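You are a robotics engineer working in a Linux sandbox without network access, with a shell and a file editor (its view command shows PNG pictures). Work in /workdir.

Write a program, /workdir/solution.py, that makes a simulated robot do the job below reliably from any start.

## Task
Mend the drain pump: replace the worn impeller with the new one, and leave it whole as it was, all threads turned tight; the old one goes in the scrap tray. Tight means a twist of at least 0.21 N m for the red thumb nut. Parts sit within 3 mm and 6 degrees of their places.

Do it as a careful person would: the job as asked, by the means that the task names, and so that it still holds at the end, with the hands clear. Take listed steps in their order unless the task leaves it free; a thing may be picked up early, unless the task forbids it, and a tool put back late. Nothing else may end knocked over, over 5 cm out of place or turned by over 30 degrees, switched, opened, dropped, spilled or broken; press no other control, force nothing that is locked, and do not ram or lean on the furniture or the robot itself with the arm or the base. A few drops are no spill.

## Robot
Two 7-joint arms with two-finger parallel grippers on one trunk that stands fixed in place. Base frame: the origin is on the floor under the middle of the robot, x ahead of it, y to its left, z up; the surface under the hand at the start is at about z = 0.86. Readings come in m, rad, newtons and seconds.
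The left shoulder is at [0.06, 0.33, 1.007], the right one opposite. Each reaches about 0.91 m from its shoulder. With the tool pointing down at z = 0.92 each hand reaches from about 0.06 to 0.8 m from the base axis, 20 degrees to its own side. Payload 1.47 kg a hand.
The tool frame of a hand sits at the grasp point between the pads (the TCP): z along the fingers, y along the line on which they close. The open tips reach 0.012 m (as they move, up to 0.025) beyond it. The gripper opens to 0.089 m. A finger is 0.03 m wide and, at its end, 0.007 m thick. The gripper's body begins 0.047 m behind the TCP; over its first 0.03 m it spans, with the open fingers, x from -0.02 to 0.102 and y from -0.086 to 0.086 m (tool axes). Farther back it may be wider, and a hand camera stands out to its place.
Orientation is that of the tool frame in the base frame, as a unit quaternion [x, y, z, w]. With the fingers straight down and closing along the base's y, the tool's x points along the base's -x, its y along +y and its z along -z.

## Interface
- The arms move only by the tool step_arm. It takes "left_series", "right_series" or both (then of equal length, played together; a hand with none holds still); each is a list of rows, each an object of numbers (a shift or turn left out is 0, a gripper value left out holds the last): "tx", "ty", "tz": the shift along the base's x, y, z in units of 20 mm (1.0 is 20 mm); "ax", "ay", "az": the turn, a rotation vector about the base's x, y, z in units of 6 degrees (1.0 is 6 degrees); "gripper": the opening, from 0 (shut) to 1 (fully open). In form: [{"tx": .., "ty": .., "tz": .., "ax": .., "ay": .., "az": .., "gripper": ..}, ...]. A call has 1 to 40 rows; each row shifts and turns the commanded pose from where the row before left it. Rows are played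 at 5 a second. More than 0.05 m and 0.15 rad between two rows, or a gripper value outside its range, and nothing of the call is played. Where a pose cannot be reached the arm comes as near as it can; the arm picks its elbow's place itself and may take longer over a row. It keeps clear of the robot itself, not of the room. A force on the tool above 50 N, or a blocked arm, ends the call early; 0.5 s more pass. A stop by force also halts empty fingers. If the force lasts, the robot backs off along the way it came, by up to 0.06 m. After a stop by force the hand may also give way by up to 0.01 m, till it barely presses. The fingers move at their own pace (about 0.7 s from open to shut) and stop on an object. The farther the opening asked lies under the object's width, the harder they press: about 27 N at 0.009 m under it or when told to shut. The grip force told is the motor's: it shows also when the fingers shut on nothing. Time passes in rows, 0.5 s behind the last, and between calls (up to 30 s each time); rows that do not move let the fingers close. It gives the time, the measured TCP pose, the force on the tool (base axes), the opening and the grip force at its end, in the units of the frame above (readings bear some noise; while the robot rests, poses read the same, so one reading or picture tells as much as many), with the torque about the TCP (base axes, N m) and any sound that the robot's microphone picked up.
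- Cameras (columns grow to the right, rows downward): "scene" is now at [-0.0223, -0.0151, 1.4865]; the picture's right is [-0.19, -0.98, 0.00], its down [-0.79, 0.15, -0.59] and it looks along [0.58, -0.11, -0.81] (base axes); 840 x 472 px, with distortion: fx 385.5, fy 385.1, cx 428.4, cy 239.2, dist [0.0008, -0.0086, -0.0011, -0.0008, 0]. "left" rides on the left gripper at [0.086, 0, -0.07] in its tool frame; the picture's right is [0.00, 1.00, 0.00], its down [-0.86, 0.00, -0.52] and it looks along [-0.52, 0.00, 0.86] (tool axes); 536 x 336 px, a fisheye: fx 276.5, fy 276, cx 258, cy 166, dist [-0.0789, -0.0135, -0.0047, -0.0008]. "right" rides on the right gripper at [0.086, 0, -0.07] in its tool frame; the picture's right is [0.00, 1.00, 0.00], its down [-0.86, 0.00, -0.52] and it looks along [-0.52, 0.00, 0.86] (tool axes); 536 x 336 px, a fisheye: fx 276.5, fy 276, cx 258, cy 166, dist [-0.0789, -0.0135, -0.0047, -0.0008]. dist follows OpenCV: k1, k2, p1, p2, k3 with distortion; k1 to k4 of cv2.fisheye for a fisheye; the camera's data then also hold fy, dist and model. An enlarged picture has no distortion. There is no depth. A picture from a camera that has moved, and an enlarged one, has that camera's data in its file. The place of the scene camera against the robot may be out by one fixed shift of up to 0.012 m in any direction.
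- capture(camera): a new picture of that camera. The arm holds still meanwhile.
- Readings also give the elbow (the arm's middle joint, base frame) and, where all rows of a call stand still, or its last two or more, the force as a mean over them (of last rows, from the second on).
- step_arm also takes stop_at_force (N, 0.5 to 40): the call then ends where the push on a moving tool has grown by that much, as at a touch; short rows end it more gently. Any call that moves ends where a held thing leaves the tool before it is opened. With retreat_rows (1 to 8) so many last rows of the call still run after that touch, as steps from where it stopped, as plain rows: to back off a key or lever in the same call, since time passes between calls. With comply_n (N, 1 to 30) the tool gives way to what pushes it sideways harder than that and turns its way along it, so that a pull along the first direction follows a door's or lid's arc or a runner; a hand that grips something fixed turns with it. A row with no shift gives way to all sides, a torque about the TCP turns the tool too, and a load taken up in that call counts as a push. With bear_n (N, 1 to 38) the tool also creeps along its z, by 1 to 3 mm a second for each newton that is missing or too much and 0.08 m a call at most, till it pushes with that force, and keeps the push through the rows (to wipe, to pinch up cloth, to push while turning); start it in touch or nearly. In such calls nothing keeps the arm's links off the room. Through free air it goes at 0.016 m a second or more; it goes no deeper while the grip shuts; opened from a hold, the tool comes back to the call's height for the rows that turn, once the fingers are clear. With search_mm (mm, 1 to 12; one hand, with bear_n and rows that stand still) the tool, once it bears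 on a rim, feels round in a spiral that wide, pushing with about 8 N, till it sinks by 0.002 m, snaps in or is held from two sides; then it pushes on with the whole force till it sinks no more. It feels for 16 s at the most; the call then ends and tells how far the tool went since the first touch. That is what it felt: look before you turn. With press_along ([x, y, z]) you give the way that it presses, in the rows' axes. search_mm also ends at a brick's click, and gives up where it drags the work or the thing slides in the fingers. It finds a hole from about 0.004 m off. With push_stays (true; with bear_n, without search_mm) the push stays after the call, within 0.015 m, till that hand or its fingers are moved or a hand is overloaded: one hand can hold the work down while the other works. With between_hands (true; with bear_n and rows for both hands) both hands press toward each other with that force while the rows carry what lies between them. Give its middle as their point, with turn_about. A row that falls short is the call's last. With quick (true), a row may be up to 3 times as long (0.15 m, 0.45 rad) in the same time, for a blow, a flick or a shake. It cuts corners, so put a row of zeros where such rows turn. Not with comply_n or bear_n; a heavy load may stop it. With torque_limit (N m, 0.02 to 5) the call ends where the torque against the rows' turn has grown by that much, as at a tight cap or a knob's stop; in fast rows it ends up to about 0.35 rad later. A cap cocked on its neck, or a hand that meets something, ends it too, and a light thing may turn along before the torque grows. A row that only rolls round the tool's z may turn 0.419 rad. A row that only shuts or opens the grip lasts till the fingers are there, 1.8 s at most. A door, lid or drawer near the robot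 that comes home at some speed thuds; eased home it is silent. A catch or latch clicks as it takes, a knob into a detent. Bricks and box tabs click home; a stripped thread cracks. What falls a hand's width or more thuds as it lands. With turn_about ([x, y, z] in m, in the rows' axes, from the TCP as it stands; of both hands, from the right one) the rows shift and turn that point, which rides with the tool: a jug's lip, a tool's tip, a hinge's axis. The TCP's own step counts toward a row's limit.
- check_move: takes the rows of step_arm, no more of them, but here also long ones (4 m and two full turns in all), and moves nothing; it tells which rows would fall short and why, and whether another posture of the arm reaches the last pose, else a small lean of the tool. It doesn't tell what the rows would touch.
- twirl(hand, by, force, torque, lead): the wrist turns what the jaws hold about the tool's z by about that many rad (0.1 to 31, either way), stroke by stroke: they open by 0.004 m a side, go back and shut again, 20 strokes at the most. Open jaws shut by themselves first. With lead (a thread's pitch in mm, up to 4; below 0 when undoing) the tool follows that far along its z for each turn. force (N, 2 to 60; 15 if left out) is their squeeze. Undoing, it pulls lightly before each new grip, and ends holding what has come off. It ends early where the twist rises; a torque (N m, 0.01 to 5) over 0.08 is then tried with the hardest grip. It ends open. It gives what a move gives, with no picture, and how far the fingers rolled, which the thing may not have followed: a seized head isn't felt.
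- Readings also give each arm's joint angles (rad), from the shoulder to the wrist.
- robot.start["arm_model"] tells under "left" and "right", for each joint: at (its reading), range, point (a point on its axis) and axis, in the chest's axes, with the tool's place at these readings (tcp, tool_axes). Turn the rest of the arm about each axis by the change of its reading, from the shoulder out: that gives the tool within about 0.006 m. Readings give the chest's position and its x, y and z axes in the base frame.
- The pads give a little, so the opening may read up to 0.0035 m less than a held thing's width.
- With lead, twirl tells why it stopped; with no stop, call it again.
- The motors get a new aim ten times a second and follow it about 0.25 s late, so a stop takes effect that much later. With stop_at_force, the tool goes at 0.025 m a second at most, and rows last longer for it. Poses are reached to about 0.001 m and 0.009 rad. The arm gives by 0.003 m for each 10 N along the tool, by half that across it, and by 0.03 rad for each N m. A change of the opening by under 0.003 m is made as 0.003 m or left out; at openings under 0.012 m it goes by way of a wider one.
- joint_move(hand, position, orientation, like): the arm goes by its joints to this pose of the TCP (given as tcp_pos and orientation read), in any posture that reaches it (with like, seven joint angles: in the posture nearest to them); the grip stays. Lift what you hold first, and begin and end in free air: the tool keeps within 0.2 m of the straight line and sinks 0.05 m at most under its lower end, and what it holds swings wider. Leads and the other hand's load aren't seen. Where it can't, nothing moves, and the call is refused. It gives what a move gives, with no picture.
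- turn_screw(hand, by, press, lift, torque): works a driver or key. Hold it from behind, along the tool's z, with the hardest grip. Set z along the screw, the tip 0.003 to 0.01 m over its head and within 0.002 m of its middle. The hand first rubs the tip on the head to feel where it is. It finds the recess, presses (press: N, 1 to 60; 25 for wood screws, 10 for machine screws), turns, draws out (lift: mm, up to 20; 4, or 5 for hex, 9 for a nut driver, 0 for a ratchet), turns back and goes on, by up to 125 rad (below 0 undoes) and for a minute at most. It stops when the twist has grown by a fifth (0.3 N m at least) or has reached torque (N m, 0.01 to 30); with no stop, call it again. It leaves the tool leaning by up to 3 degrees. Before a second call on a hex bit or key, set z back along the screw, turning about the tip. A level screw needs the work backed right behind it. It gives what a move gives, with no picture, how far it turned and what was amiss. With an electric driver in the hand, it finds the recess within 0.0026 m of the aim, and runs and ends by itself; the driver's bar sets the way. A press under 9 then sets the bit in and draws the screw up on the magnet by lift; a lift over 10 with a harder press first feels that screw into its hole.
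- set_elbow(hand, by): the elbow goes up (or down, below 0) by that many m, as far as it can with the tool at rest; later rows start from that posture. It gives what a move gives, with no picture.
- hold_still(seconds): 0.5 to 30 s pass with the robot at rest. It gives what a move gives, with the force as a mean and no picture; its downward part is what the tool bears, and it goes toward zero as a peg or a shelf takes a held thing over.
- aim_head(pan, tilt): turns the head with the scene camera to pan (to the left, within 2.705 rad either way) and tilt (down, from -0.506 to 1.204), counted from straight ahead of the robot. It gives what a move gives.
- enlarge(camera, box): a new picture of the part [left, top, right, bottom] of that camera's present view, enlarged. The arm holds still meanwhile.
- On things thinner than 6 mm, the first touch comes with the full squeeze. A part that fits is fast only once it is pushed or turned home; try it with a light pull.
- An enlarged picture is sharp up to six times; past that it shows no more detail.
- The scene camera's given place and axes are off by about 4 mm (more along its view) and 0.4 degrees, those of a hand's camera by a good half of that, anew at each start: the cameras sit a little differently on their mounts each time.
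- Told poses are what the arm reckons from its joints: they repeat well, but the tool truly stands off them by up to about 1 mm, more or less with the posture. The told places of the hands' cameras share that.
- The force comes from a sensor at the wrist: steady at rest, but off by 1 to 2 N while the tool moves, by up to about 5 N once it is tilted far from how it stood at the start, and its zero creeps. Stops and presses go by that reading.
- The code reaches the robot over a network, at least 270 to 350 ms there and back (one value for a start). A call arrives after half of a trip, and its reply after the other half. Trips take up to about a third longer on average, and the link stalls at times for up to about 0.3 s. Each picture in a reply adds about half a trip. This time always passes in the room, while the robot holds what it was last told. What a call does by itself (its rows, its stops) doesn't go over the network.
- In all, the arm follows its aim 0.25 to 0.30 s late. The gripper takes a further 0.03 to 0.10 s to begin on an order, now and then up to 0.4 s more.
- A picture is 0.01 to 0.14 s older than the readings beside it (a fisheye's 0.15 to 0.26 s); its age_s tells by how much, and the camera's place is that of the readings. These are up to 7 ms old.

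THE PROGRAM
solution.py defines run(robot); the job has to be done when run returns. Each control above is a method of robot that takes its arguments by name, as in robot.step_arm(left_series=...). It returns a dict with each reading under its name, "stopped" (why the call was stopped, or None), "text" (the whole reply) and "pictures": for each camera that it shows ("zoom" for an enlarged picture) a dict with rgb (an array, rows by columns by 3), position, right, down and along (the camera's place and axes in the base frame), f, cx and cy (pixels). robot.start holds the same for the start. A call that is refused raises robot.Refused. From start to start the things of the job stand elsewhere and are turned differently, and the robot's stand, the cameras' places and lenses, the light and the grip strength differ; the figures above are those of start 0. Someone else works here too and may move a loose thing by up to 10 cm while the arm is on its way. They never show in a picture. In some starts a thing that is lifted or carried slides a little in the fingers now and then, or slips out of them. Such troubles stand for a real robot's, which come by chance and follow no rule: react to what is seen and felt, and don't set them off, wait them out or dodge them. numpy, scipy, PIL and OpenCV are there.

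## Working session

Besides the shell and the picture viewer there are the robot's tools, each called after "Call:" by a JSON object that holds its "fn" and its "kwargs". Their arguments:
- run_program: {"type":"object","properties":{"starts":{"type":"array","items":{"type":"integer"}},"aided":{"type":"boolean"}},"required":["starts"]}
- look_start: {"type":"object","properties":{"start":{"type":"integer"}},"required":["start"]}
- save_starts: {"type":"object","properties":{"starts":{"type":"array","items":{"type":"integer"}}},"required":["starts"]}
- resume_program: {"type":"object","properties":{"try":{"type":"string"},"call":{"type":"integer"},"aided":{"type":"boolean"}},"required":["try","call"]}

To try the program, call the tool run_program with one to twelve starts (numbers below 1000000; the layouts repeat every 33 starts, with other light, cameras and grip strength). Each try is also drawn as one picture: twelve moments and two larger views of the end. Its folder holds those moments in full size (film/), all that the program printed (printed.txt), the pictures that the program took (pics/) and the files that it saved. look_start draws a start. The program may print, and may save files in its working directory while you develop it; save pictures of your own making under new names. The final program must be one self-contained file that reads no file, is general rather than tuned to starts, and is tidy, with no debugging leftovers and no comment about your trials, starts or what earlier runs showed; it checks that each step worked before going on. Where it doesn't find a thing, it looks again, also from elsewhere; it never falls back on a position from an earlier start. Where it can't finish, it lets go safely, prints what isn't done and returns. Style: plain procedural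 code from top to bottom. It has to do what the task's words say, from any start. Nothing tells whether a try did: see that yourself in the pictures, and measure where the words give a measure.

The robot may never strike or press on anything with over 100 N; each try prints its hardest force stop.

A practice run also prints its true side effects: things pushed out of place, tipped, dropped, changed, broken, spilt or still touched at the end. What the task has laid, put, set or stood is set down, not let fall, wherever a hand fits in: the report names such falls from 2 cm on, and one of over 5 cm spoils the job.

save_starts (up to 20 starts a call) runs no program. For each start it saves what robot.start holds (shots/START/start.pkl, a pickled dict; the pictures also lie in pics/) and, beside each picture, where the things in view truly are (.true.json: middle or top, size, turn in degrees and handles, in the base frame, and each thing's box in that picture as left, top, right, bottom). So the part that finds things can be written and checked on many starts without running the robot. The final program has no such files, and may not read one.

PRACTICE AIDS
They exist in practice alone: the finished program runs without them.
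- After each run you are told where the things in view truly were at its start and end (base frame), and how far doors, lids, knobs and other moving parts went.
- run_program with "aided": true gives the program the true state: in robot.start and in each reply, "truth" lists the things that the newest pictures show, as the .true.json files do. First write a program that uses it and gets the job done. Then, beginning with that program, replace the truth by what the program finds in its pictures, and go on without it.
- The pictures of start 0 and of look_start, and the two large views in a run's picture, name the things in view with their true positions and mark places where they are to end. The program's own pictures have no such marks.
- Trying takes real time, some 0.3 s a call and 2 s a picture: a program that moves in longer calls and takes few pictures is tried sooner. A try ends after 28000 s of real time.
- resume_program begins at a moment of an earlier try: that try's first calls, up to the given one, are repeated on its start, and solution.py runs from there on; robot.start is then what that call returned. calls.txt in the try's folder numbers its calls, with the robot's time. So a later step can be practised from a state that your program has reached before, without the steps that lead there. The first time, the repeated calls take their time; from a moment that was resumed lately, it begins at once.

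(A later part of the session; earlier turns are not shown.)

```bash
cd /workdir; cat dev/p5*.py dev/p6*.py
```

```text
# ---------------------------------------------------------------- moving the arms

def tool_pose(job, hand):
    now = job['now']
    return frame(now[hand + '_tcp_pos'], Rotation.from_quat(now[hand + '_orientation']).as_rotvec())


def force(job, hand):
    return np.array(job['now'][hand + '_contact_force'], float)


def gap(job, hand):
    return job['now'][hand + '_finger_gap']


def pointing_down(xy, z, yaw):
    """The tool with its fingers straight down and its camera on the side that yaw names."""
    return upright(xy, z, yaw) @ np.diag([1.0, -1, -1, 1])


def slanted(yaw, slant):
    """The tool at the origin, with its camera on the side that yaw names and raised by the slant."""
    return pointing_down([0, 0], 0, yaw) @ frame([0, 0, 0], [0, slant, 0])


def lifted(pose, height):
    return frame([0, 0, height]) @ pose


def over(pose, z, yaw=None, back=0.0):
    """The tool pointing down over a pose, at its yaw or another, drawn back from the camera's side."""
    yaw = yaw_of(pose) if yaw is None else yaw
    return pointing_down(pose[:2, 3] - back * heading(yaw), z, yaw)


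def way_up(pose, z):
    """The poses by which the tool rises to at least this height, and only there turns to point down."""
    z = max(z, pose[2, 3])
    return [lifted(pose, z - pose[2, 3]), over(pose, z)]


def bearing(hand, xy):
    return math.atan2(xy[1] - SHOULDER[hand][1], xy[0] - SHOULDER[hand][0])


def twist(hand, pose):
    """How far the wrist is rolled from its middle at this pose of the tool."""
    return wrap(yaw_of(pose) - bearing(hand, pose[:2, 3]))


def spare_reach(hand, xy, z):
    """How far within its reach the tool is when it points down there; xy may be an array of places."""
    out = np.linalg.norm(np.asarray(xy) - SHOULDER[hand][:2], axis=-1)
    return np.minimum(0.628 - np.hypot(out - 0.076, z + WRIST - SHOULDER[hand][2]), out - 0.2)


def reaches(hand, xy, z):
    return spare_reach(hand, xy, z) > 0


def drawn_in(hand, pose):
    """A pose of the tool, drawn toward the shoulder if it is out of reach."""
    shifts = -np.arange(0, 0.2, 0.005)[:, None] * heading(bearing(hand, pose[:2, 3]))
    wrist = apply(pose, [0, 0, -WRIST])
    return upright(shifts[reaches(hand, wrist[:2] + shifts, wrist[2] - WRIST).argmax()], 0) @ pose


def row(shift=(0, 0, 0), turn=(0, 0, 0)):
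    values = np.append(np.array(shift) / 0.02, np.degrees(turn) / 6)
    return dict(zip(('tx', 'ty', 'tz', 'ax', 'ay', 'az'), map(float, values)))


def rows_between(hand, start, end, stride, pace=0.145):
    """Rows from one pose to another that turn the wrist the way round it can go."""
    spin = twist(hand, end) - twist(hand, start) + bearing(hand, end[:2, 3]) - bearing(hand, start[:2, 3])
    lean = Rotation.from_matrix(end[:3, :3] @ (upright([0, 0], 0, spin) @ start)[:3, :3].T).as_rotvec()
    shift = end[:3, 3] - start[:3, 3]
    count = max(1, math.ceil(np.linalg.norm(shift) / stride), math.ceil((abs(spin) + np.linalg.norm(lean)) / pace))
    turns = [Rotation.from_rotvec(lean * k / count) * Rotation.from_rotvec([0, 0, spin * k / count])
             for k in range(count + 1)]
    return [row(shift / count, (after * before.inv()).as_rotvec()) for before, after in zip(turns, turns[1:])]


def play(job, hand, rows, **options):
    """Plays rows and keeps track of the commanded pose. Returns why they were stopped, if they were."""
    for first in range(0, len(rows), 40):
        job['now'] = job['robot'].step_arm(**{hand + '_series': rows[first:first + 40]}, **options)
        if job['now']['stopped']:
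            break
    aim = job['aim'][hand].copy()
    for r in rows:
        aim[:3, :3] = Rotation.from_rotvec(np.radians([6 * r['ax'], 6 * r['ay'], 6 * r['az']])).as_matrix() @ aim[:3, :3]
        aim[:3, 3] += [0.02 * r['tx'], 0.02 * r['ty'], 0.02 * r['tz']]
    gave_way = job['now']['stopped'] or 'bear_n' in options
    job['aim'][hand] = tool_pose(job, hand) if gave_way else aim
    trace(job, hand, len(rows), options)  #D
    return job['now']['stopped']


def fingers_to(opening):
    return dict(row(), gripper=opening / 0.089)


def allow_for_sag(job, hand):
    """Draws the commanded pose, as it is noted, toward the measured one: the next move makes up for the rest."""
    aim, now = job['aim'][hand], tool_pose(job, hand)
    miss = np.linalg.inv(aim) @ now
    job['aim'][hand] = aim @ frame(0.6 * miss[:3, 3], 0.5 * Rotation.from_matrix(miss[:3, :3]).as_rotvec())


def move(job, hand, *poses, stride=0.04, opening=None, **options):
    rows = []
    for start, end in zip((job['aim'][hand],) + poses, poses):
        rows += rows_between(hand, start, end, stride)
    if opening is not None:
        rows[0]['gripper'] = opening / 0.089
    stopped = play(job, hand, rows, **options)
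    allow_for_sag(job, hand)
    return stopped


def held_at(job):
    return tool_pose(job, job['held']['hand']) @ job['held']['grip']


def lose(job, name, at):
    """Notes that a part has to be looked for, round the pose where it was last known."""
    job['held'] = None
    job['at'][name] = upright(at[:2, 3], TABLE, yaw_of(at))
    job['fitted'].pop(name, None)
    job['lost'].add(name)


def check_hold(job):
    if job['held'] and not holds(job, job['held']['hand'], job['held']['part']):
        name = job['held']['name']
        lose(job, name, held_at(job))
        raise RuntimeError(f'the {name} slipped out of the fingers')


def holds(job, hand, part):
    return abs(gap(job, hand) - part['width'] + 0.0005) < 0.004


def can_get_to(job, hand, pose):
    """Whether the arm can come down to a pose from above it."""
    way = [job['aim'][hand], over(pose, TRAVEL), lifted(pose, TRAVEL - 0.04 - pose[2, 3]), pose]
    rows = [r for start, end in zip(way, way[1:]) for r in rows_between(hand, start, end, 0.06, 0.3)]
    return 'fall short' not in job['robot'].check_move(**{hand + '_series': rows})['text']


def go(job, hand, *poses, **options):
    """A move through free air that has to arrive, as near as the arm reaches."""
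    poses = [drawn_in(hand, pose) for pose in poses]
    for _ in range(3):
        stopped = move(job, hand, *poses, **options)
        check_hold(job)
        miss = np.linalg.norm(tool_pose(job, hand)[:3, 3] - poses[-1][:3, 3])
        if stopped or not 0.003 < miss < 0.02:
            break
        poses = poses[-1:]
    if miss > 0.005:
        job['aim'][hand] = tool_pose(job, hand)
        raise RuntimeError(f'the {hand} hand did not get where it should')


def travel(job, hand, pose, **options):
    """Up to a safe height, across, and down to a pose; a long way down it feels for what may have come to stand there."""
    way = [job['aim'][hand], pose]
    if np.linalg.norm(way[0][:2, 3] - pose[:2, 3]) > 0.02 or abs(wrap(yaw_of(way[0]) - yaw_of(pose))) > 0.2:
        height = carry_height(job['held']['name']) if job['held'] else TRAVEL
        way[1:1] = [lifted(p, height - p[2, 3]) for p in way if p[2, 3] < height - 0.002]
    options['stride'] = 0.03 if job['held'] else 0.04
    depth = min(way[-2][2, 3], TRAVEL - 0.04) - pose[2, 3]
    if depth > 0.03:
        go(job, hand, *way[1:-1], lifted(pose, depth), **options)
        go(job, hand, pose, stride=0.005, stop_at_force=8)
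    else:
        go(job, hand, *way[1:], **options)


def settle(job, hand, pose, tolerance=0.0006):
    """Trims the command till the tool is measured at the pose, unless it bears on something."""
    for _ in range(4):
        miss = (pose - tool_pose(job, hand))[:3, 3]
        if max(np.linalg.norm(miss[:2]), abs(miss[2]) / 2) < tolerance or np.linalg.norm(force(job, hand)) > 7:
            return
        move(job, hand, pose)


def stand_aside(job, hand):
    """Takes an empty hand up and out of the way, along the worktop's front."""
    if job['working'] == hand:
        aim = job['aim'][hand]
        aim = lifted(aim, max(0, TRAVEL - aim[2, 3]))
        go(job, hand, aim, doorway(hand, aim[:2, 3]))
        job['working'] = None
    go(job, hand, pointing_down(ASIDE[hand], HIGH + 0.05, bearing(hand, ASIDE[hand])))


def doorway(hand, xy):
    """Where a hand passes between its place aside and its work at xy, clear of all that stands tall."""
    place = [0.27, np.clip(xy[1], SHOULDER[hand][1] - 0.43, SHOULDER[hand][1] + 0.43)]
    return pointing_down(place, HIGH, bearing(hand, place))


def use(job, hand, xy):
    """Makes this hand the one over the worktop, near xy."""
    if job['working'] != hand:
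        if job['working']:
            stand_aside(job, job['working'])
        go(job, hand, doorway(hand, xy))
        job['working'] = hand


# ---------------------------------------------------------------- room on the worktop

def map_worktop(job, view):
    """From a scene picture: each cell's distance from all that is not bare worktop, from clutter and from tall things."""
    places = [at[:2, 3] for at in job['at'].values()]
    round_things = np.any([cells_within(xy, 0.13) & ~cells_within(xy, 0.085) for xy in places], 0)
    wood, brightness = wood_colour(view, GRID, round_things)
    wood &= brightness > ndimage.median_filter(brightness, 11) - 0.3
    pump = job['at']['pump'][:2, 3]
    shares = wood[:, abs(GRID[0, :, 1] - pump[1] - 0.1) < 0.4].mean(1)
    job['front'] = GRID[(shares < 0.08) & (GRID[:, 0, 0] < pump[0]), 0, 0].max(initial=GRID[0, 0, 0])
    wood &= GRID[..., 0] > job['front']
    if not wood.any():
        raise RuntimeError('the worktop is not to be seen')
    labels = ndimage.label(wood)[0]
    wood = labels == np.bincount(labels[wood]).argmax()
    labels = ndimage.label(~wood, np.ones((3, 3)))[0]
    wood |= np.bincount(labels.ravel())[labels] < 3
    on_top = GRID[..., 0] > job['front'] + 0.028
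    known = hidden(GRID.reshape(-1, 3), view['pose'][:3, 3], pump_part(job)['shape'], job['at']['pump'])
    known = ndimage.binary_dilation(known.reshape(wood.shape), iterations=4)
    job['behind the pump'] = known & on_top
    for name in loose_things(job):
        known |= cells_within(job['at'][name][:2, 3], 0.08)
    clutter = ~wood & on_top & ~known
    job['bare'] = distances_from(~(wood & on_top))
    job['clutter'] = distances_from(clutter)
    job['tall'] = distances_from(ndimage.binary_opening(clutter, np.ones((9, 9))))


def cells_within(xy, radius):
    return np.linalg.norm(GRID[..., :2] - xy, axis=2) < radius


def distances_from(cells):
    return ndimage.distance_transform_edt(~cells) * CELL if cells.any() else np.ones(cells.shape)


def on_map(chart, xy):
    cells = np.round((np.asarray(xy) - GRID[0, 0, :2]) / CELL).astype(int)
    cells = np.clip(cells, 0, np.array(chart.shape) - 1)
    return chart[cells[..., 0], cells[..., 1]]


def rule_out(job, xy):
    job['bare'] = np.minimum(job['bare'], distances_from(cells_within(xy, 0.01)))


def loose_things(job):
    """The known things that lie about: not the pump, nor what is in it, in a hand or lost."""
    held = job['held']['name'] if job['held'] else None
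    return [name for name in job['at'] if name not in ('pump', held, *job['fitted'], *job['lost'])]


def obstacles(job):
    """The known things as upright cylinders: middle, radius and top."""
    pump = job['at']['pump']
    discs = [(pump[:2, 3], 0.062, TABLE + 0.154), (pump[:2, 3], 0.013, TABLE + 0.154)]
    for side in (-1, 1):
        discs.append((apply(pump, [side * STUD, 0, 0])[:2], 0.004, TABLE + 0.148))
        discs += [(apply(pump, [side * 0.055, y, 0])[:2], 0.035, TABLE + 0.006) for y in (-0.03, 0.03)]
    for name in loose_things(job):
        discs.append((job['at'][name][:2, 3], PARTS[name]['radius'], job['at'][name][2, 3] + PARTS[name]['height']))
    return discs


def room_at(job, points, height, xy):
    """How far some points, at their heights, keep from things, other than those that stand at xy."""
    room = np.where(height < TALL, on_map(job['tall'], points) - 0.01, 1.0)
    room = np.where(height < TABLE + 0.055, np.minimum(room, on_map(job['clutter'], points) + 0.004), room)
    for middle, radius, top in obstacles(job):
        apart = np.maximum(np.linalg.norm(points - middle, axis=-1) - radius, 2 * (height - top))
        room = np.where(np.linalg.norm(xy - middle, axis=-1) > radius, np.minimum(room, apart), room)
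    return room


def gripper_points(opening):
    """Points on the outside of the fingers and the camera, in the tool's frame."""
    half = opening / 2
    return np.array([(x, side * y, z) for side in (-1, 1) for x, y, z in (
        (-0.016, half + 0.01, 0.025), (0.016, half + 0.01, 0.025), (0, half + 0.01, 0.025),
        (-0.016, half + 0.036, -0.012), (0.016, half + 0.036, -0.012), (0, half + 0.036, -0.012),
        (-0.02, half + 0.052, -0.04), (0.02, half + 0.052, -0.04), (0, half + 0.052, -0.04), (-0.04, 0.02, -0.045),
        (0.06, 0.025, -0.045), (0.08, 0.025, -0.045), (0.104, 0.022, -0.045))])


def clearance(job, xy, z, yaws, opening):
    """For each place and yaw, how far the gripper keeps from things when it points down there."""
    points = np.array([apply(pointing_down([0, 0], z, yaw), gripper_points(opening)) for yaw in yaws])
    xy = np.asarray(xy)[..., None, None, :]
    return room_at(job, xy + points[..., :2], points[..., 2], xy).min(-1)


def arm_room(job, hand, xy, z):
    """For each place of the tool, how far the wrist and the forearm, which rises toward the shoulder, keep from things."""
    back = SHOULDER[hand][:2] - xy
    back /= np.linalg.norm(back, axis=-1, keepdims=True)
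    return np.min([room_at(job, xy + along * back, z + 0.19 + 0.3 * max(0, along - 0.09), SHOULDER[hand][:2]) - 0.05 - 0.1 * along
                   for along in np.arange(0, 0.3, 0.03)], 0)


def slant_room(job, hand, xy, pose, opening):
    """How much room and reach the arm has with its tool in any pose, which is given from the place or places xy."""
    body = np.array([point for z in (-100, -150, -200) for point in ring(48, z)]) / 1000
    points, wrist = apply(pose, np.vstack([gripper_points(opening), body])), apply(pose, [0, 0, -WRIST]) - [0, 0, WRIST]
    out = xy - SHOULDER[hand][:2]
    roll = wrap(yaw_of(pose) - np.arctan2(out[..., 1], out[..., 0]))
    return np.min([room_at(job, xy[..., None, :] + points[:, :2], points[:, 2], xy[..., None, :]).min(-1),
                   arm_room(job, hand, xy + wrist[:2], wrist[2]), spare_reach(hand, xy + wrist[:2], wrist[2]), 2.3 - abs(roll)], 0)


def choose_yaw(job, hand, xy, z, opening, prefer, period=0.0):
    """The hand's yaw, in steps of a period, that has room for the gripper or else the most, and is near the one preferred."""
    yaws = prefer + np.arange(-math.pi, math.pi - 1e-6, period or math.pi / 18)
    yaws = yaws[abs(wrap(yaws - bearing(hand, xy))) < 2.2]
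    room = clearance(job, xy, z, yaws, opening)
    return yaws[(np.minimum(room, 0.018) - 0.002 * abs(yaws - prefer)).argmax()]


def free_arc(job, name):
    """The widest range of yaws through which the right hand can roll at a nut."""
    seat = seat_of(job, name)[:3, 3]
    yaws = bearing('right', seat) + np.linspace(-2.3, 2.3, 47)
    room = clearance(job, seat[:2], seat[2] + PARTS[name]['hold'], yaws, PARTS[name]['opening'])
    labels = ndimage.label(room > min(0.012, np.median(room) - 1e-4))[0]
    arc = yaws[labels == np.bincount(labels[labels > 0]).argmax()]
    if len(arc) < 6 or np.median(room) < -0.005:
        raise RuntimeError('there is no room to turn the nut')
    return arc[0], arc[-1]


def carry_height(name):
    """The TCP's height at which a part in the hand clears the studs."""
    return max(TRAVEL, TABLE + 0.17 + PARTS[name]['hold'])


def footprint(name):
    """The radius of bare worktop that a part and the fingers round it need."""
    return min(max(PARTS[name]['radius'], 0.028), 0.05)


def hand_for(job, name, wanted='right'):
    """The wanted hand, if it reaches a thing, or else the one that comes nearer."""
    xy = job['at'][name][:2, 3]
    return wanted if reaches(wanted, xy, TRAVEL + 0.01) else max(SHOULDER, key=lambda hand: spare_reach(hand, xy, TRAVEL))


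def room_for(job, name, places):
    """At each place, how much room a part and the gripper would have. Some parts have to suit both hands."""
    part = PARTS[name]
    room = np.minimum(on_map(job['bare'], places) - footprint(name), on_map(job['tall'], places) - part['radius'] - 0.005)
    for middle, radius, top in obstacles(job):
        own = max(footprint(name), part['radius'] * (top > TABLE + 0.013))
        room = np.minimum(room, np.linalg.norm(places - middle, axis=1) - radius - own)
    for hand in SHOULDER if 'impeller' in name or job['working'] == 'left' else ['right']:
        yaws = bearing(hand, job['at']['pump'][:2, 3]) + np.linspace(-1.6, 1.6, 9)
        room = np.minimum(room, clearance(job, places, TABLE + part['hold'], yaws, part['opening']).max(1) + 0.004)
        room = np.minimum(room, spare_reach(hand, places, carry_height(name) + 0.005))
        room = np.minimum(room, arm_room(job, hand, places, TABLE + part['hold']))
    for share in (0.25, 0.5, 0.75):
        on_the_way = places + share * (job['at']['pump'][:2, 3] - places)
        room = np.minimum(room, on_map(job['tall'], on_the_way) - max(part['radius'], 0.04))
    return room


def remoteness(job, places):
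    """How far places are from the pump; those near the worktop's front edge count as farther."""
    return np.linalg.norm(places - job['at']['pump'][:2, 3], axis=1) + 2 * np.maximum(0, job['front'] + 0.1 - places[:, 0])


def choose_spot(job, name):
    """A bare place for a part near the pump that leaves places for the parts still to come out."""
    later = []
    if 'worn impeller' in job['fitted']:
        later = [other for other in NUTS + ('cover', 'strainer') if other in job['fitted']]
        later += ['worn impeller'] * ('left' in (hand_for(job, 'tray'), hand_for(job, 'new impeller')))
    places = GRID[::2, ::2, :2].reshape(-1, 2)
    places = places[(on_map(job['bare'], places) > 0.025) & (np.linalg.norm(places - job['at']['pump'][:2, 3], axis=1) < 0.36)]
    cost = remoteness(job, places)
    rooms = {other: room_for(job, other, places) for other in [name] + later}
    chance = np.random.default_rng(0)
    for names in (sorted(rooms, key=lambda other: -PARTS[other]['radius']), [name]):
        for margin in (0.021, 0.017, 0.013, 0.009, 0.006, 0.003):
            for trial in range(100):
                spots = {}
                for part in names:
                    free = rooms[part] > margin
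                    for other, spot in spots.items():
                        first, second = sorted((part, other), key=list(rooms).index)
                        apart = PARTS[first]['radius'] + max(PARTS[second]['radius'], 0.028)
                        free &= np.linalg.norm(places - spot, axis=1) > apart + margin
                    if not free.any():
                        break
                    spots[part] = places[free][(cost + places @ chance.normal(0, trial / 20, 2))[free].argmin()]
                else:
                    log('spots', margin, trial, {n: np.round(p, 3).tolist() for n, p in spots.items()})  #D
                    job['plan'] = spots  #D
                    return spots[name]
    if rooms[name].max(initial=-1) < -0.012:
        raise RuntimeError(f'there is no free place for the {name}')
    return places[rooms[name].argmax()]
```

```bash
cd /workdir; cat dev/p3*.py; cat dev/debug.py; cat tmp/x3.py
```

```text
# ---------------------------------------------------------------- fitting shapes to pictures

def hidden(points, eye, shape, pose):
    """Which points the solid prisms of a shape hide from the eye."""
    inverse = np.linalg.inv(pose)
    start = apply(inverse, points)
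    ray = apply(inverse, eye) - start
    result = np.zeros(len(start), bool)
    for p in shape:
        if not p['solid']:
            continue
        side = np.roll(p['outline'], -1, 0) - p['outline']
        normals = np.stack([side[:, 1], -side[:, 0]], 1) / np.linalg.norm(side, axis=1)[:, None]
        limits = np.append((normals * p['outline']).sum(1), [p['top'], -p['low']]) - 1.5e-4
        normals = np.vstack([np.pad(normals, ((0, 0), (0, 1))), [[0, 0, 1], [0, 0, -1]]])
        rate = ray @ normals.T
        reach = (limits - start @ normals.T) / np.where(abs(rate) < 1e-9, 1e-9, rate)
        enter = np.where(rate < -1e-9, reach, 0).max(1)
        leave = np.where(rate > -1e-9, reach, 1).min(1)
        result |= enter < leave
    return result


def visible_edges(view, shape, pose, clip=True):
    """Points on the edges that a view shows, and the edges' directions, in the shape's frame."""
    eye = view['pose'][:3, 3]
    local_eye = apply(np.linalg.inv(pose), eye)
    points, directions = [], []
    for p in shape:
        along = np.roll(p['outline'], -1, 0) - np.roll(p['outline'], 1, 0)
        along = np.pad(along / np.linalg.norm(along, axis=1)[:, None], ((0, 0), (0, 1)))
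        sight = local_eye[:2] - p['outline']
        facing = (along[:, 1] * sight[:, 0] - along[:, 0] * sight[:, 1]) / (local_eye[2] - p['low'])
        for kind, z, shown in (('near', p['top'], facing > 0), ('far', p['top'], facing <= 0), ('foot', p['low'], facing > 0)):
            if kind in p['edges']:
                points.append(np.pad(p['outline'][shown], ((0, 0), (0, 1)), constant_values=z))
                directions.append(along[shown])
        if 'sides' in p['edges']:
            middle = p['outline'].mean(0)
            radius = np.linalg.norm(p['outline'][0] - middle)
            offset = local_eye[:2] - middle
            distance = np.linalg.norm(offset)
            if distance > radius + 0.15 * abs(local_eye[2] - p['top']):
                heights = np.arange(p['top'] - 0.001, p['low'] + 0.001, -0.002)
                for sign in (1, -1):
                    corner = middle + radius * heading(math.atan2(offset[1], offset[0]) + sign * math.acos(radius / distance))
                    points.append(np.array([[*corner, z] for z in heights]))
                    directions.append(np.tile([0, 0, 1.0], (len(heights), 1)))
    points, directions = np.concatenate(points), np.concatenate(directions)
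    placed = apply(pose, points)
    pixels = project(view, placed)
    seen = in_picture(view, pixels) | (not clip)
    for blocker, place in [(shape, pose)] + view['blockers']:
        seen &= ~hidden(placed, eye, blocker, place)
    if tilt_of(pose) > TUMBLED:  # rims that are seen edge on fall together, and must not count twice
        cells = np.round(pixels[seen] * np.linalg.norm(local_eye) / view['f'] / 0.0016)
        seen = np.flatnonzero(seen)[np.unique(cells, axis=0, return_index=True)[1]]
    return points[seen], directions[seen]


def find_edges(view, shape, pose, width):
    """For each visible edge point, the picture's edge that lies within a width (m) across it."""
    points, directions = visible_edges(view, shape, pose)
    if len(points) < 8:
        return None
    placed = apply(pose, points)
    pixels = project(view, placed)
    along = project(view, apply(pose, points + 1e-4 * directions)) - pixels
    along /= np.linalg.norm(along, axis=1)[:, None] + 1e-12
    across = along[:, ::-1] * [1, -1]
    scale = view['f'] / np.linalg.norm(placed - view['pose'][:3, 3], axis=1).mean()
    reach = max(2.0, width * scale)
    steps = np.arange(-math.ceil(reach + 1), math.ceil(reach + 1) + 0.1, 0.5)
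    line = pixels[:, None] + steps[:, None] * across[:, None]
    profile = sum(sample(view['soft'], line + k * along[:, None]) for k in (-2, -1, 0, 1, 2)) / 5
    strength = np.linalg.norm(profile[:, 2:] - profile[:, :-2], axis=2)
    left, middle, right = strength[:, :-2], strength[:, 1:-1], strength[:, 2:]
    steps = steps[2:-2]
    merit = np.where((middle >= left) & (middle > right), np.sqrt(middle), 0) * np.exp(-(steps / reach) ** 2)
    best = (np.arange(len(points)), merit.argmax(1))
    bend = np.maximum(2 * middle[best] - left[best] - right[best], 1e-6)
    shift = steps[best[1]] + np.clip(0.25 * (right[best] - left[best]) / bend, -0.5, 0.5)
    weight = np.clip((merit[best] > 0) * middle[best] / 0.3 - 0.25, 0, 1)
    return dict(view=view, points=points, across=across, found=pixels + shift[:, None] * across,
                weight=weight, scale=scale)


def misfit(edges, pose, view=None):
    """How far, in mm, the shape's edges lie from those found."""
    pixels = project(view or edges['view'], apply(pose, edges['points']))
    return ((pixels - edges['found']) * edges['across']).sum(1) / edges['scale'] * 1000


def soften(errors, tolerance):
    """Errors rescaled so that large ones count for little."""
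    return np.sign(errors) * tolerance * np.sqrt(np.log1p((errors / tolerance) ** 2))


def moved(pose, change):
    return pose @ frame(change[:3], change[3:6])


def fit_pose(views, shape, pose, about, spread, widths=(0.002, 0.001, 0.0006, 0.0006)):
    """The pose near the given one that puts the shape on the pictures' edges, and the share of them that fits.

    spread tells how far the pose may be off along and round the axes of the frame about.
    """
    spread = np.array(spread, float)
    rest = np.linalg.inv(about) @ pose
    change = np.zeros(6)
    for width in widths:
        found = [find_edges(view, shape, moved(about, change) @ rest, width) for view in views]
        found = [edges for edges in found if edges]
        if not found:
            return pose, 0.0
        weight = np.concatenate([edges['weight'] for edges in found])
        gain = weight * math.sqrt(40 * len(found) / len(weight)) / 0.2

        def misses(c):
            return np.concatenate([misfit(edges, moved(about, c) @ rest) for edges in found])

        change = least_squares(lambda c: np.append(gain * soften(misses(c), width * 300), c / spread),
                               change, x_scale=np.minimum(spread, 0.01), max_nfev=12).x
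    close = abs(misses(change)) < max(0.45, 900 / found[0]['scale'])
    return moved(about, change) @ rest, float((close & (weight > 0.2)).sum() / max(len(close), 40 * len(views)))


def best_of(fits):
    return max(fits, key=lambda fit: fit[1], default=(np.eye(4), 0.0))


def fit_mount(views, shape, pose):
    """How a hand camera truly sits on its mount, and the thing's pose, from views of it from several sides."""
    spread = np.array([0.004] * 3 + [0.006] * 3 + [0.02, 0.02, 0.0005, 0.005, 0.005, 0.1])
    change = np.zeros(12)
    for width in (0.006, 0.004, 0.002, 0.001, 0.001, 0.0006, 0.0006):
        for view in views:
            view['pose'] = moved(view['told'], change[:6])
        found = [find_edges(view, shape, moved(pose, change[6:]), width) for view in views]
        found = [edges for edges in found if edges]

        def misses(c):
            return np.concatenate([misfit(e, moved(pose, c[6:]), dict(e['view'], pose=moved(e['view']['told'], c[:6])))
                                   for e in found])

        weight = np.concatenate([e['weight'] for e in found])
        change = least_squares(lambda c: np.append(2 * weight * soften(misses(c), width * 300), c / spread),
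                               change, x_scale=0.003, max_nfev=15).x
    return change[:6], moved(pose, change[6:]), float(((abs(misses(change)) < 0.45) & (weight > 0.2)).mean())


import pickle, os, time, traceback, copy
DBG = dict(n=0, calls=0, truth=[], rec=[])
def log(*a):
    with open('log.txt', 'a') as f: print(*a, file=f)
class Proxy:
    def __init__(s, r): s.r = r; s.Refused = r.Refused; s.start = r.start
    def __getattr__(s, k):
        def call(**kw):
            DBG['calls'] += 1
            out = getattr(s.r, k)(**kw)
            if out.get('pictures'): DBG['truth'] = out.get('truth', [])
            if k == 'check_move' and 'short' in out['text']: log('check', out['text'])
            DBG['time'] = out.get('time', DBG.get('time'))
            return out
        return call
def debug_begin(robot):
    p = Proxy(robot); DBG['t0'] = time.time()
    if STATE:
        st = pickle.loads(STATE); job = st['job']; job['robot'] = p; job.setdefault('blocked', []); job.setdefault('mistaken', []); DBG['from'] = st['step']; DBG['calls'] = st['calls']
        for c in job['camera'].values(): c['lens']['rgb'] = np.zeros((336, 536, 3), np.uint8)
        return p, job
    return p, None
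def debug_step(job, number, title):
    if number < DBG.get('from', 0) or number > STOP_AFTER: return True
    log(f"===== step {number} {title} calls={DBG['calls']} t={DBG.get('time')} wall={time.time() - DBG['t0']:.0f}")
    j = {k: v for k, v in job.items() if k not in ('robot', 'view', 'survey')}
    j['now'] = {k: v for k, v in job['now'].items() if k not in ('pictures', 'truth', 'text', 'arm_model')}
    j['camera'] = {h: dict(c, lens={k: v for k, v in c['lens'].items() if k not in ('rgb', 'soft')}) for h, c in job['camera'].items()}
    for k in ('bare', 'tall', 'clutter'):
        if k in j: j[k] = j[k].astype(np.float16)
    pickle.dump(dict(job=j, step=number, calls=DBG['calls']), open(f'state{number}.pkl', 'wb'))
def debug_trouble(job, title, trouble):
    DBG['troubles'] = DBG.get('troubles', 0) + 1
    log('!!!!! TROUBLE', title, trouble, [f'{f.name}:{f.lineno}' for f in traceback.extract_tb(trouble.__traceback__)][1:])
def debug_end(job):
    log(f"===== end calls={DBG['calls']} t={DBG.get('time')} wall={time.time() - DBG['t0']:.0f}")
def trace(job, hand, n, options):
    r = job['now']; T = tool_pose(job, hand)
    log(f"  [{DBG['calls']}] t={r['time']:.0f} {hand[0]} n={n} p={np.round(T[:3,3]*1000,1).tolist()} yaw={math.degrees(yaw_of(T)):.1f}{f' S={math.degrees(math.asin(T[2,0])):.0f}' if tilt_of(T) > .1 else ''} e={np.round((T[:3,3]-job['aim'][hand][:3,3])*1000,1).tolist()} F={r[hand+'_contact_force']} T={r[hand+'_ft_torque']} g={r[hand+'_finger_gap']*1000:.1f} {options or ''} {(r['stopped'] or '')[:60]}")
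TRUE = {'pump': 'drain pump motor', 'cover': 'pump cover', 'first nut': 'red thumb nut', 'second nut': 'red thumb nut', 'strainer': 'lint strainer', 'tray': 'scrap tray'}
def record(job, tag, name, view, shape, pose, share):
    DBG['n'] += 1; txt = ''
    part = PARTS[name]
    c = apply(pose, [0, -0.0105 * (name == 'cover'), part['height'] / 2])
    ts = [t for t in DBG['truth'] if t['name'] == TRUE.get(name, name)]
    t = min(ts, key=lambda t: np.linalg.norm(t['centre'] - c), default=None)
    if t: txt = f"err={np.round((c - t['centre']) * 1000, 1).tolist()} dyaw={math.degrees(wrap(yaw_of(pose) - math.radians(t['yaw']), part['period'] or 6.283)):.1f} truetilt={t.get('tilt')}"
    log(f"  <{DBG['n']}> {tag} {name} share={share:.2f} at={np.round(pose[:3,3]*1000,1).tolist()} yaw={math.degrees(yaw_of(pose)):.1f} tilt={math.degrees(tumble_of(pose)):.1f} {txt}")
    v = {k: x for k, x in view.items() if k not in ('rgb', 'soft')}
    jpg = cv2.imencode('.jpg', view['rgb'][..., ::-1], [cv2.IMWRITE_JPEG_QUALITY, 97])[1]
    with open('rec.pkl', 'ab') as f:
        pickle.dump(dict(n=DBG['n'], tag=tag, name=name, view=v, jpg=jpg, shape=shape, pose=pose, share=share, truth=DBG['truth'], fitted=dict(job['fitted']), held=job['held']), f)

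# induced drops (practice only)
_play, _close_on = play, close_on
DROPS = dict(arm=None, done=set(), rng=None)
def close_on(job, hand, name, at, part=None):
    _close_on(job, hand, name, at, part)
    if DROPS['rng'] is None:
        DROPS['rng'] = np.random.default_rng(int(job['robot'].start['pictures']['scene']['rgb'].astype(np.int64).sum()))
    key = (name, name in job['fitted'])
    DROPS['arm'] = None
    if key not in DROPS['done'] and name not in job['lost']:
        DROPS['done'].add(key)
        if DROPS['rng'].random() < 0.4:
            DROPS['arm'] = (tool_pose(job, hand)[2, 3], DROPS['rng'].uniform(0.015, 0.07), key)
def play(job, hand, rows, **options):
    if DROPS['arm'] and job['held'] and job['held']['hand'] == hand:
        z0, h, key = DROPS['arm']
        z = job['aim'][hand][2, 3] + np.cumsum([0.02 * r['tz'] for r in rows])
        if (z > z0 + h).any():
            k = int((z > z0 + h).argmax()) + 1
            w = PARTS[key[0]]['width']
            DROPS['arm'] = None
            log(f"DROP[{key[0]},{'pump' if key[1] else 'table'},{(z[k - 1] - z0) * 1000:.0f}]")
            rows = rows[:k] + [row(), row(), fingers_to(w + 0.012), row(), fingers_to(w - 0.011)] + rows[k:]
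    return _play(job, hand, rows, **options)
```

```bash
cd /workdir; ls runs | tail -14; f=runs/046_start308/log.txt; grep -n "first nut" $f | cut -c1-200 | tail -60
```

```text
043_start284
043_start295
044_start252
045_start252
046_start300
046_start301
046_start302
046_start303
046_start304
046_start305
046_start306
046_start307
046_start308
046_start309
24:===== step 1 take off the first nut calls=19 t=48.4 wall=77
27:  <11> inspect first nut share=0.90 at=[418.9, 29.5, 986.5] yaw=-84.1 tilt=0.1 err=[-0.1, -0.5, -0.5] dyaw=-0.1 truetilt=0
28:height first nut -0.6
94:spots 0.021 0 {'cover': [0.292, -0.092], 'strainer': [0.3, 0.044], 'worn impeller': [0.268, -0.204], 'first nut': [0.42, -0.164], 'second nut': [0.524, -0.132]}
99:  <12> hold first nut share=1.00 at=[420.4, -163.9, 900.5] yaw=-102.2 tilt=0.3 err=[0.4, 0.1, 0.5] dyaw=76.8 truetilt=0
102:set down first nut [ 0.4208 -0.1642  0.8603]
528:===== step 9 screw on the first nut calls=445 t=1093.8 wall=2209
530:  <108> glance first nut share=1.00 at=[420.4, -164.6, 860.1] yaw=-102.3 tilt=0.0 err=[0.4, -0.6, 0.1] dyaw=76.7 truetilt=0
531:arm room first nut 0.044
534:  <109> glance first nut share=1.00 at=[420.4, -164.6, 860.1] yaw=-102.3 tilt=0.0 err=[0.4, -0.6, 0.1] dyaw=76.7 truetilt=0
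539:DROP[first nut,table,46]
541:!!!!! TROUBLE screw on the first nut the first nut slipped out of the fingers ['screw_on:1695', 'lower_into_pump:1450', 'find:1175', 'travel:689', 'go:667', 'check_hold:648']
547:  <110> fallen first nut share=0.41 at=[461.3, 56.5, 1023.0] yaw=91.3 tilt=93.6 err=[74.2, 170.6, 150.5] dyaw=-143.7 truetilt=162
548:  <111> fallen first nut share=0.41 at=[461.3, 56.5, 1023.0] yaw=91.3 tilt=93.6 err=[74.2, 170.6, 150.5] dyaw=-143.7 truetilt=162
549:  <112> fallen first nut share=0.41 at=[461.3, 56.5, 1023.0] yaw=91.3 tilt=93.6 err=[74.2, 170.6, 150.5] dyaw=-143.7 truetilt=162
554:  <113> fallen first nut share=0.00 at=[0.0, 0.0, 0.0] yaw=0.0 tilt=0.0 err=[-388.0, 122.0, -864.0] dyaw=125.0 truetilt=162
555:  <114> fallen first nut share=0.00 at=[0.0, 0.0, 0.0] yaw=0.0 tilt=0.0 err=[-388.0, 122.0, -864.0] dyaw=125.0 truetilt=162
556:  <115> fallen first nut share=0.00 at=[0.0, 0.0, 0.0] yaw=0.0 tilt=0.0 err=[-388.0, 122.0, -864.0] dyaw=125.0 truetilt=162
559:  <116> scan first nut share=0.48 at=[406.9, 162.6, 875.3] yaw=-149.7 tilt=35.3 err=[14.6, 282.9, 9.8] dyaw=-24.7 truetilt=162
560:  <117> scan first nut share=0.36 at=[402.6, 160.9, 881.8] yaw=0.0 tilt=0.0 err=[14.6, 282.9, 17.8] dyaw=125.0 truetilt=162
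562:  <118> scan first nut share=0.87 at=[388.8, -128.8, 868.7] yaw=-179.7 tilt=163.0 err=[0.6, -4.5, -11.0] dyaw=-54.7 truetilt=162
563:  <119> scan first nut share=0.87 at=[388.6, -126.5, 861.0] yaw=0.0 tilt=0.0 err=[0.6, -4.5, -3.0] dyaw=125.0 truetilt=162
567:  <120> fallen first nut share=0.75 at=[388.1, -117.9, 859.3] yaw=2.9 tilt=18.6 err=[0.4, 1.6, -5.1] dyaw=127.9 truetilt=162
568:  <121> fallen first nut share=0.75 at=[388.1, -117.9, 859.3] yaw=2.9 tilt=18.6 err=[0.4, 1.6, -5.1] dyaw=127.9 truetilt=162
569:  <122> fallen first nut share=0.75 at=[388.1, -117.9, 859.3] yaw=2.9 tilt=18.6 err=[0.4, 1.6, -5.1] dyaw=127.9 truetilt=162
574:  <123> fallen first nut share=0.85 at=[388.2, -117.9, 859.6] yaw=2.3 tilt=17.7 err=[0.4, 1.6, -4.8] dyaw=127.3 truetilt=162
575:  <124> fallen first nut share=0.85 at=[388.2, -117.9, 859.6] yaw=2.3 tilt=17.7 err=[0.4, 1.6, -4.8] dyaw=127.3 truetilt=162
576:  <125> fallen first nut share=0.85 at=[388.2, -117.9, 859.6] yaw=2.3 tilt=17.7 err=[0.4, 1.6, -4.8] dyaw=127.3 truetilt=162
578:arm room first nut 0.066
589:  <127> hold first nut share=0.89 at=[421.6, -8.5, 1056.5] yaw=173.7 tilt=17.3 err=[-0.3, -2.2, -4.9] dyaw=126.7 truetilt=162
590:spots 0.021 0 {'first nut': [0.3, 0.004]}
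595:  <128> hold first nut share=0.84 at=[301.3, 1.8, 894.5] yaw=-149.3 tilt=17.3 err=[1.0, -1.2, -4.9] dyaw=126.7 truetilt=162
598:set down first nut [0.2996 0.0042 0.8563]
601:!!!!! TROUBLE screw on the first nut the first nut has turned in the fingers ['screw_on:1695', 'lower_into_pump:1454']
605:  <129> glance first nut share=0.82 at=[298.5, 5.7, 859.2] yaw=-149.0 tilt=0.0 err=[-0.5, 0.7, -0.8] dyaw=123.0 truetilt=180
606:arm room first nut 0.067
609:  <130> glance first nut share=0.74 at=[298.1, 6.4, 857.3] yaw=-149.0 tilt=0.0 err=[-0.9, 1.4, -2.7] dyaw=123.0 truetilt=180
616:  <132> hold first nut share=0.72 at=[423.3, 1.1, 1062.1] yaw=172.8 tilt=0.5 err=[-0.8, 3.1, -0.9] dyaw=121.8 truetilt=180
617:  <133> slid first nut share=0.94 at=[423.9, -2.1, 1058.5] yaw=172.8 tilt=0.9 err=[-0.2, 0.1, -4.5] dyaw=121.8 truetilt=180
624:lowered first nut 0 1.3
687:  <135> inspect first nut share=0.70 at=[418.3, 29.7, 983.6] yaw=-84.4 tilt=0.1 err=[0.3, -0.2, -5.4] dyaw=-43.4 truetilt=180
688:height first nut -3.5
804:  <145> inspect first nut share=0.71 at=[418.7, 29.5, 983.7] yaw=-84.4 tilt=0.1 err=[0.7, -0.5, -5.3] dyaw=-42.4 truetilt=179
805:height first nut -3.4
824:wring first nut 0.27
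844:  <149> inspect first nut share=0.69 at=[418.5, 29.4, 983.6] yaw=-84.3 tilt=0.1 err=[0.5, -0.6, -5.4] dyaw=-41.3 truetilt=179
845:height first nut -3.5
863:wring first nut 0.29
868:  <151> inspect first nut share=0.67 at=[418.2, 29.8, 983.6] yaw=-84.2 tilt=0.1 err=[0.2, -0.2, -5.4] dyaw=-41.2 truetilt=179
869:height first nut -3.5
```

```bash
cd /workdir; grep -h "^lowered .* nut" runs/0{2,3,4}*/log.txt | awk '{print $NF}' | sort -n | uniq -c | awk '{printf "%s:%s ", $2, $1}'; echo; grep "^lowered .* nut" runs/*/log.txt | awk '$NF<4.2'; echo; grep "^searched .* nut" runs/*/log.txt | awk '$NF<4.2'; grep -h "^height .* nut" runs/0{2,3,4}*/log.txt | awk '{print $NF}' | sort -n | uniq -c | awk '{printf "%s:%s ", $2, $1}'
```

```text
0.9:1 1.3:1 1.7:1 1.8:1 1.9:1 5.6:2 5.7:1 5.8:2 5.9:3 6.0:5 6.1:11 6.2:11 6.3:18 6.4:8 6.5:9 6.6:6 6.7:8 6.8:5 7.1:1 7.2:1 15.6:1 15.7:1 15.8:1 16.4:3 16.5:5 16.6:6 16.7:4 16.8:2 16.9:4 19.8:1 20.1:3 20.2:1 20.3:3 20.4:3 20.5:5 20.6:6 20.7:3 20.8:3 20.9:4 21.0:2 21.1:1 21.2:5 21.3:1 21.4:1 21.5:1 21.6:3 21.7:2 21.8:1 
runs/030_start148/log.txt:lowered first nut 0 1.9
runs/030_start148/log.txt:lowered second nut 0 1.8
runs/030_start180/log.txt:lowered first nut 0 1.7
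runs/038_start267/log.txt:lowered second nut 0 0.9
runs/046_start308/log.txt:lowered first nut 0 1.3

runs/030_start153/log.txt:searched first nut 0 1.9
-5.9:1 -5.8:2 -5.4:1 -5.2:1 -5.1:3 -5.0:1 -4.8:1 -4.6:2 -4.4:1 -4.3:1 -4.2:3 -4.1:2 -3.8:1 -3.7:1 -3.6:1 -3.5:3 -3.4:2 -3.3:1 -3.2:1 -1.6:1 -1.1:4 -1.0:1 -0.9:5 -0.8:7 -0.7:15 -0.6:23 -0.5:42 -0.4:58 -0.3:61 -0.2:92 -0.1:77 -0.0:30 0.0:29 0.1:76 0.2:60 0.3:41 0.4:24 0.5:16 0.6:15 0.7:7 0.8:2 0.9:11 1.0:2 1.1:1 1.2:4 1.3:1 1.4:3 1.5:4 1.6:1 1.7:4 1.8:4 1.9:1 2.1:3 2.2:3 2.3:2 2.4:1 2.7:1 2.9:1 3.0:2 3.1:1 3.4:2 3.5:1 3.6:2 3.9:2 4.3:1 4.4:1 4.6:1 4.7:2 4.8:2 4.9:3 5.1:5 5.2:2 5.3:5 5.4:3 5.5:3 5.6:2 5.7:2 5.8:1 5.9:6 6.1:2 6.2:1 6.4:1 6.5:2 
```

```bash
cd /workdir; grep "^height .* nut" runs/0{2,3,4}*/log.txt | awk '$NF<-1.5' | cut -d: -f1 | uniq -c; for r in 030_start148 030_start180 038_start267 030_start153; do echo == $r; grep -B12 -A1 -E "^(lowered|searched) .* nut 0 (0.9|1.[0-9])$" runs/$r/log.txt | cut -c1-220 | grep -v "glance pump"| tail -14; done
```

```text
      1 runs/027_start73/log.txt
      4 runs/029_start129/log.txt
      8 runs/030_start148/log.txt
      5 runs/030_start153/log.txt
      4 runs/030_start180/log.txt
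      4 runs/038_start267/log.txt
      4 runs/046_start308/log.txt
== 030_start148
--
  [515] t=1140 r n=1 p=[543.8, -52.0, 912.7] yaw=58.3 e=[-0.1, -0.3, 1.7] F=[1.9, 0.9, -0.5] T=[-0.13, 0.29, 0.0] g=37.5  
  [516] t=1142 r n=6 p=[543.8, -51.6, 886.3] yaw=58.8 e=[-0.1, 0.1, -0.7] F=[2.0, 0.7, -0.4] T=[-0.1, 0.31, 0.0] g=37.5 {'stop_at_force': 6} 
  [517] t=1144 r n=2 p=[543.8, -51.6, 886.6] yaw=58.8 e=[-0.0, 0.0, 0.0] F=[2.0, 0.7, -0.3] T=[-0.11, 0.29, 0.0] g=27.6  
  [518] t=1146 r n=3 p=[544.0, -52.1, 907.2] yaw=58.8 e=[0.2, -0.5, 0.6] F=[1.7, 0.6, -0.6] T=[-0.08, 0.26, -0.01] g=27.6  
  [519] t=1150 r n=16 p=[463.9, -170.9, 1089.1] yaw=128.2 e=[-0.8, -0.1, -0.9] F=[1.7, 0.7, -1.1] T=[-0.11, 0.27, -0.01] g=27.6  
  <82> hold second nut share=0.68 at=[463.4, -168.5, 1061.6] yaw=40.3 tilt=0.2 err=[-1.5, 2.5, -1.4] dyaw=131.3 truetilt=180
  <83> slid second nut share=0.85 at=[464.8, -170.6, 1058.8] yaw=40.3 tilt=0.3 err=[-0.3, 0.4, -4.2] dyaw=131.3 truetilt=180
  [522] t=1156 r n=17 p=[446.0, -146.2, 1043.1] yaw=128.2 e=[-0.3, 0.5, 0.4] F=[1.9, 1.0, -0.7] T=[-0.15, 0.29, 0.0] g=27.6 {'stop_at_force': 5} 
  [523] t=1157 r n=1 p=[445.9, -146.3, 1042.9] yaw=128.8 e=[-0.4, 0.4, 0.2] F=[2.2, 0.8, -0.4] T=[-0.12, 0.34, 0.0] g=27.6  
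  [524] t=1158 r n=1 p=[446.5, -146.7, 1043.2] yaw=128.2 e=[0.2, -0.0, 0.5] F=[1.6, 0.6, -0.3] T=[-0.09, 0.26, -0.01] g=27.6  
  [525] t=1162 r n=13 p=[445.9, -146.9, 1019.5] yaw=128.2 e=[0.0, 0.0, 0.0] F=[1.9, 0.7, -0.3] T=[-0.1, 0.3, -0.01] g=27.6 {'stop_at_force': 4} stopped in row 13 (right hand): the force on the tool change
lowered second nut 0 1.8
  [526] t=1164 r n=4 p=[446.9, -146.7, 1020.6] yaw=157.5 e=[0.5, 0.2, 0.4] F=[1.9, 0.7, -0.5] T=[-0.11, 0.3, -0.01] g=37.5  
== 030_start180
  [402] t=877 r n=24 p=[428.3, -65.8, 932.5] yaw=41.9 e=[0.0, 0.3, 0.5] F=[-0.5, 0.2, 1.3] T=[-0.03, -0.08, -0.01] g=37.7 {'stop_at_force': 8} 
  <71> glance first nut share=0.78 at=[427.8, -65.9, 857.2] yaw=-40.1 tilt=0.0 err=[0.8, 1.1, -2.8] dyaw=-38.1 truetilt=180
  [404] t=879 r n=1 p=[427.7, -65.5, 911.6] yaw=41.9 e=[-0.1, 0.4, 0.6] F=[-0.7, 0.2, 0.9] T=[-0.05, -0.1, -0.01] g=37.7  
  [405] t=881 r n=5 p=[427.9, -66.3, 886.9] yaw=42.5 e=[0.1, -0.4, -0.1] F=[-0.4, 0.2, 1.2] T=[-0.03, -0.05, -0.01] g=37.7 {'stop_at_force': 6} 
  [406] t=882 r n=2 p=[427.8, -66.3, 887.1] yaw=42.5 e=[-0.1, -0.2, 0.2] F=[-0.5, 0.1, 1.3] T=[-0.04, -0.07, 0.0] g=27.4  
  [407] t=884 r n=3 p=[428.0, -66.6, 906.6] yaw=42.5 e=[0.1, -0.5, -0.3] F=[-0.5, 0.2, 0.8] T=[-0.04, -0.08, 0.0] g=27.4  
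  [408] t=887 r n=12 p=[561.4, -65.8, 1089.7] yaw=51.6 e=[-0.2, -0.4, -0.3] F=[-0.6, 0.1, 0.6] T=[-0.04, -0.07, -0.01] g=27.4  
  <73> hold first nut share=0.60 at=[562.1, -64.3, 1061.1] yaw=-31.0 tilt=0.1 err=[2.1, 2.7, -1.9] dyaw=-38.0 truetilt=180
  <74> slid first nut share=0.83 at=[560.5, -66.3, 1058.2] yaw=-31.0 tilt=0.6 err=[0.5, 0.7, -4.8] dyaw=-38.0 truetilt=180
  [411] t=893 r n=17 p=[580.4, -40.4, 1043.3] yaw=52.0 e=[-0.1, -0.2, 0.0] F=[-0.7, 0.2, 0.7] T=[-0.03, -0.09, 0.0] g=27.4 {'stop_at_force': 5} 
  [412] t=897 r n=13 p=[580.5, -40.5, 1020.0] yaw=52.0 e=[0.0, 0.0, 0.0] F=[-0.2, 0.3, 1.2] T=[-0.05, -0.06, 0.0] g=27.4 {'stop_at_force': 4} stopped in row 13 (right hand): the force on the tool change
lowered first nut 0 1.7
  [413] t=899 r n=4 p=[579.4, -40.8, 1020.0] yaw=92.4 e=[-0.6, 0.3, 0.0] F=[-0.7, 0.2, 0.5] T=[-0.03, -0.12, 0.01] g=38.5  
== 038_start267
  [441] t=966 r n=2 p=[486.3, 31.8, 884.9] yaw=16.3 e=[-0.0, -0.1, 0.9] F=[0.0, 0.1, 3.7] T=[-0.08, 0.08, -0.01] g=28.1  
  [442] t=968 r n=9 p=[487.0, 31.9, 909.1] yaw=16.3 e=[0.7, 0.0, -0.9] F=[-0.2, -0.1, -1.0] T=[0.03, -0.02, -0.01] g=28.1 {'stop_at_force': 7} 
  [443] t=972 r n=13 p=[486.4, 31.7, 1089.4] yaw=16.4 e=[0.1, -0.2, -0.6] F=[0.2, 0.3, -0.7] T=[-0.03, 0.05, -0.02] g=28.1  
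  [444] t=975 r n=10 p=[381.8, -226.5, 1089.5] yaw=82.3 e=[-0.0, 0.0, -0.5] F=[-0.6, 0.1, -0.1] T=[-0.02, -0.06, -0.02] g=28.1  
  <69> hold second nut share=0.91 at=[381.6, -224.9, 1059.6] yaw=-49.0 tilt=0.1 err=[-0.4, -0.9, -4.4] dyaw=49.0 truetilt=180
  [447] t=980 r n=16 p=[384.5, -196.6, 1042.7] yaw=82.8 e=[-0.5, 0.8, 0.7] F=[-0.2, 0.4, -0.5] T=[-0.05, -0.01, 0.0] g=28.1 {'stop_at_force': 5} 
  [448] t=981 r n=1 p=[385.5, -197.7, 1041.4] yaw=82.8 e=[0.5, -0.3, -0.6] F=[-0.3, 0.2, -0.3] T=[-0.03, -0.03, 0.0] g=28.1  
  [449] t=982 r n=1 p=[384.3, -197.8, 1042.6] yaw=82.8 e=[-0.7, -0.4, 0.6] F=[-0.1, 0.2, -0.5] T=[-0.02, 0.0, -0.01] g=28.1  
  [450] t=983 r n=1 p=[385.2, -196.5, 1042.2] yaw=82.3 e=[0.2, 0.9, 0.2] F=[-0.3, -0.1, -0.7] T=[0.02, -0.02, 0.0] g=28.1  
  [451] t=984 r n=1 p=[385.5, -196.9, 1042.0] yaw=82.3 e=[0.5, 0.5, -0.0] F=[0.0, -0.1, -0.5] T=[0.02, 0.01, 0.0] g=28.1  
  [452] t=988 r n=13 p=[385.0, -197.4, 1017.9] yaw=82.8 e=[0.0, 0.0, 0.0] F=[0.7, 0.3, 0.1] T=[-0.02, 0.05, 0.01] g=28.1 {'stop_at_force': 4} stopped in row 13 (right hand): the force on the tool change
lowered second nut 0 0.9
  [453] t=990 r n=5 p=[384.7, -195.7, 1020.1] yaw=131.2 e=[-0.2, 0.1, 0.2] F=[0.3, 0.3, -0.4] T=[-0.03, 0.05, 0.0] g=37.8  
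== 030_start153
  [489] t=1113 r n=1 p=[461.7, -261.8, 911.8] yaw=40.9 e=[-0.1, -0.0, 0.8] F=[0.3, 0.2, 0.5] T=[-0.02, 0.01, 0.01] g=38.1  
  [490] t=1115 r n=5 p=[461.7, -261.9, 886.6] yaw=40.9 e=[-0.1, -0.1, -0.4] F=[0.2, 0.0, 0.3] T=[-0.01, 0.02, 0.0] g=38.1 {'stop_at_force': 6} 
  [491] t=1117 r n=2 p=[461.6, -261.8, 886.8] yaw=40.9 e=[-0.1, 0.1, 0.0] F=[0.0, 0.0, 0.6] T=[0.0, 0.0, 0.0] g=27.2  
  [492] t=1118 r n=3 p=[461.4, -261.8, 907.6] yaw=40.9 e=[-0.3, 0.1, 0.8] F=[0.1, 0.0, 0.0] T=[0.0, 0.01, 0.01] g=27.2  
  [493] t=1122 r n=14 p=[453.2, -124.2, 1090.4] yaw=91.3 e=[0.2, 0.7, 0.4] F=[0.1, 0.0, 0.3] T=[0.01, 0.01, 0.01] g=27.2  
  <105> hold first nut share=0.59 at=[453.4, -123.1, 1061.7] yaw=12.8 tilt=0.1 err=[1.3, 2.9, -1.3] dyaw=29.8 truetilt=180
  <106> slid first nut share=0.81 at=[453.1, -125.6, 1058.9] yaw=12.8 tilt=0.3 err=[1.1, 0.5, -4.1] dyaw=29.8 truetilt=180
  [496] t=1128 r n=17 p=[453.2, -93.6, 1042.7] yaw=91.0 e=[0.3, 0.1, -0.1] F=[0.2, 0.0, 0.2] T=[0.01, 0.01, 0.01] g=27.2 {'stop_at_force': 5} 
  [497] t=1130 r n=13 p=[453.5, -93.5, 1033.6] yaw=91.0 e=[0.0, 0.0, 0.0] F=[0.2, 0.1, 0.1] T=[-0.02, 0.02, 0.0] g=27.2 {'stop_at_force': 4} stopped in row 8 (right hand): the force on the tool changed
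lowered first nut 0 15.8
  [498] t=1133 r n=3 p=[453.1, -93.3, 1019.7] yaw=90.9 e=[0.0, 0.0, 0.0] F=[0.1, 0.3, 1.1] T=[0.0, 0.04, -0.03] g=27.2 {'bear_n': 8, 'search_mm': 4} stopped in row 3 (right hand): it sank and bears again, or i
searched first nut 0 1.9
  [499] t=1135 r n=4 p=[453.4, -94.7, 1019.5] yaw=128.4 e=[0.3, 0.0, -0.5] F=[0.1, 0.0, 0.3] T=[0.01, -0.01, -0.01] g=38.4  
```

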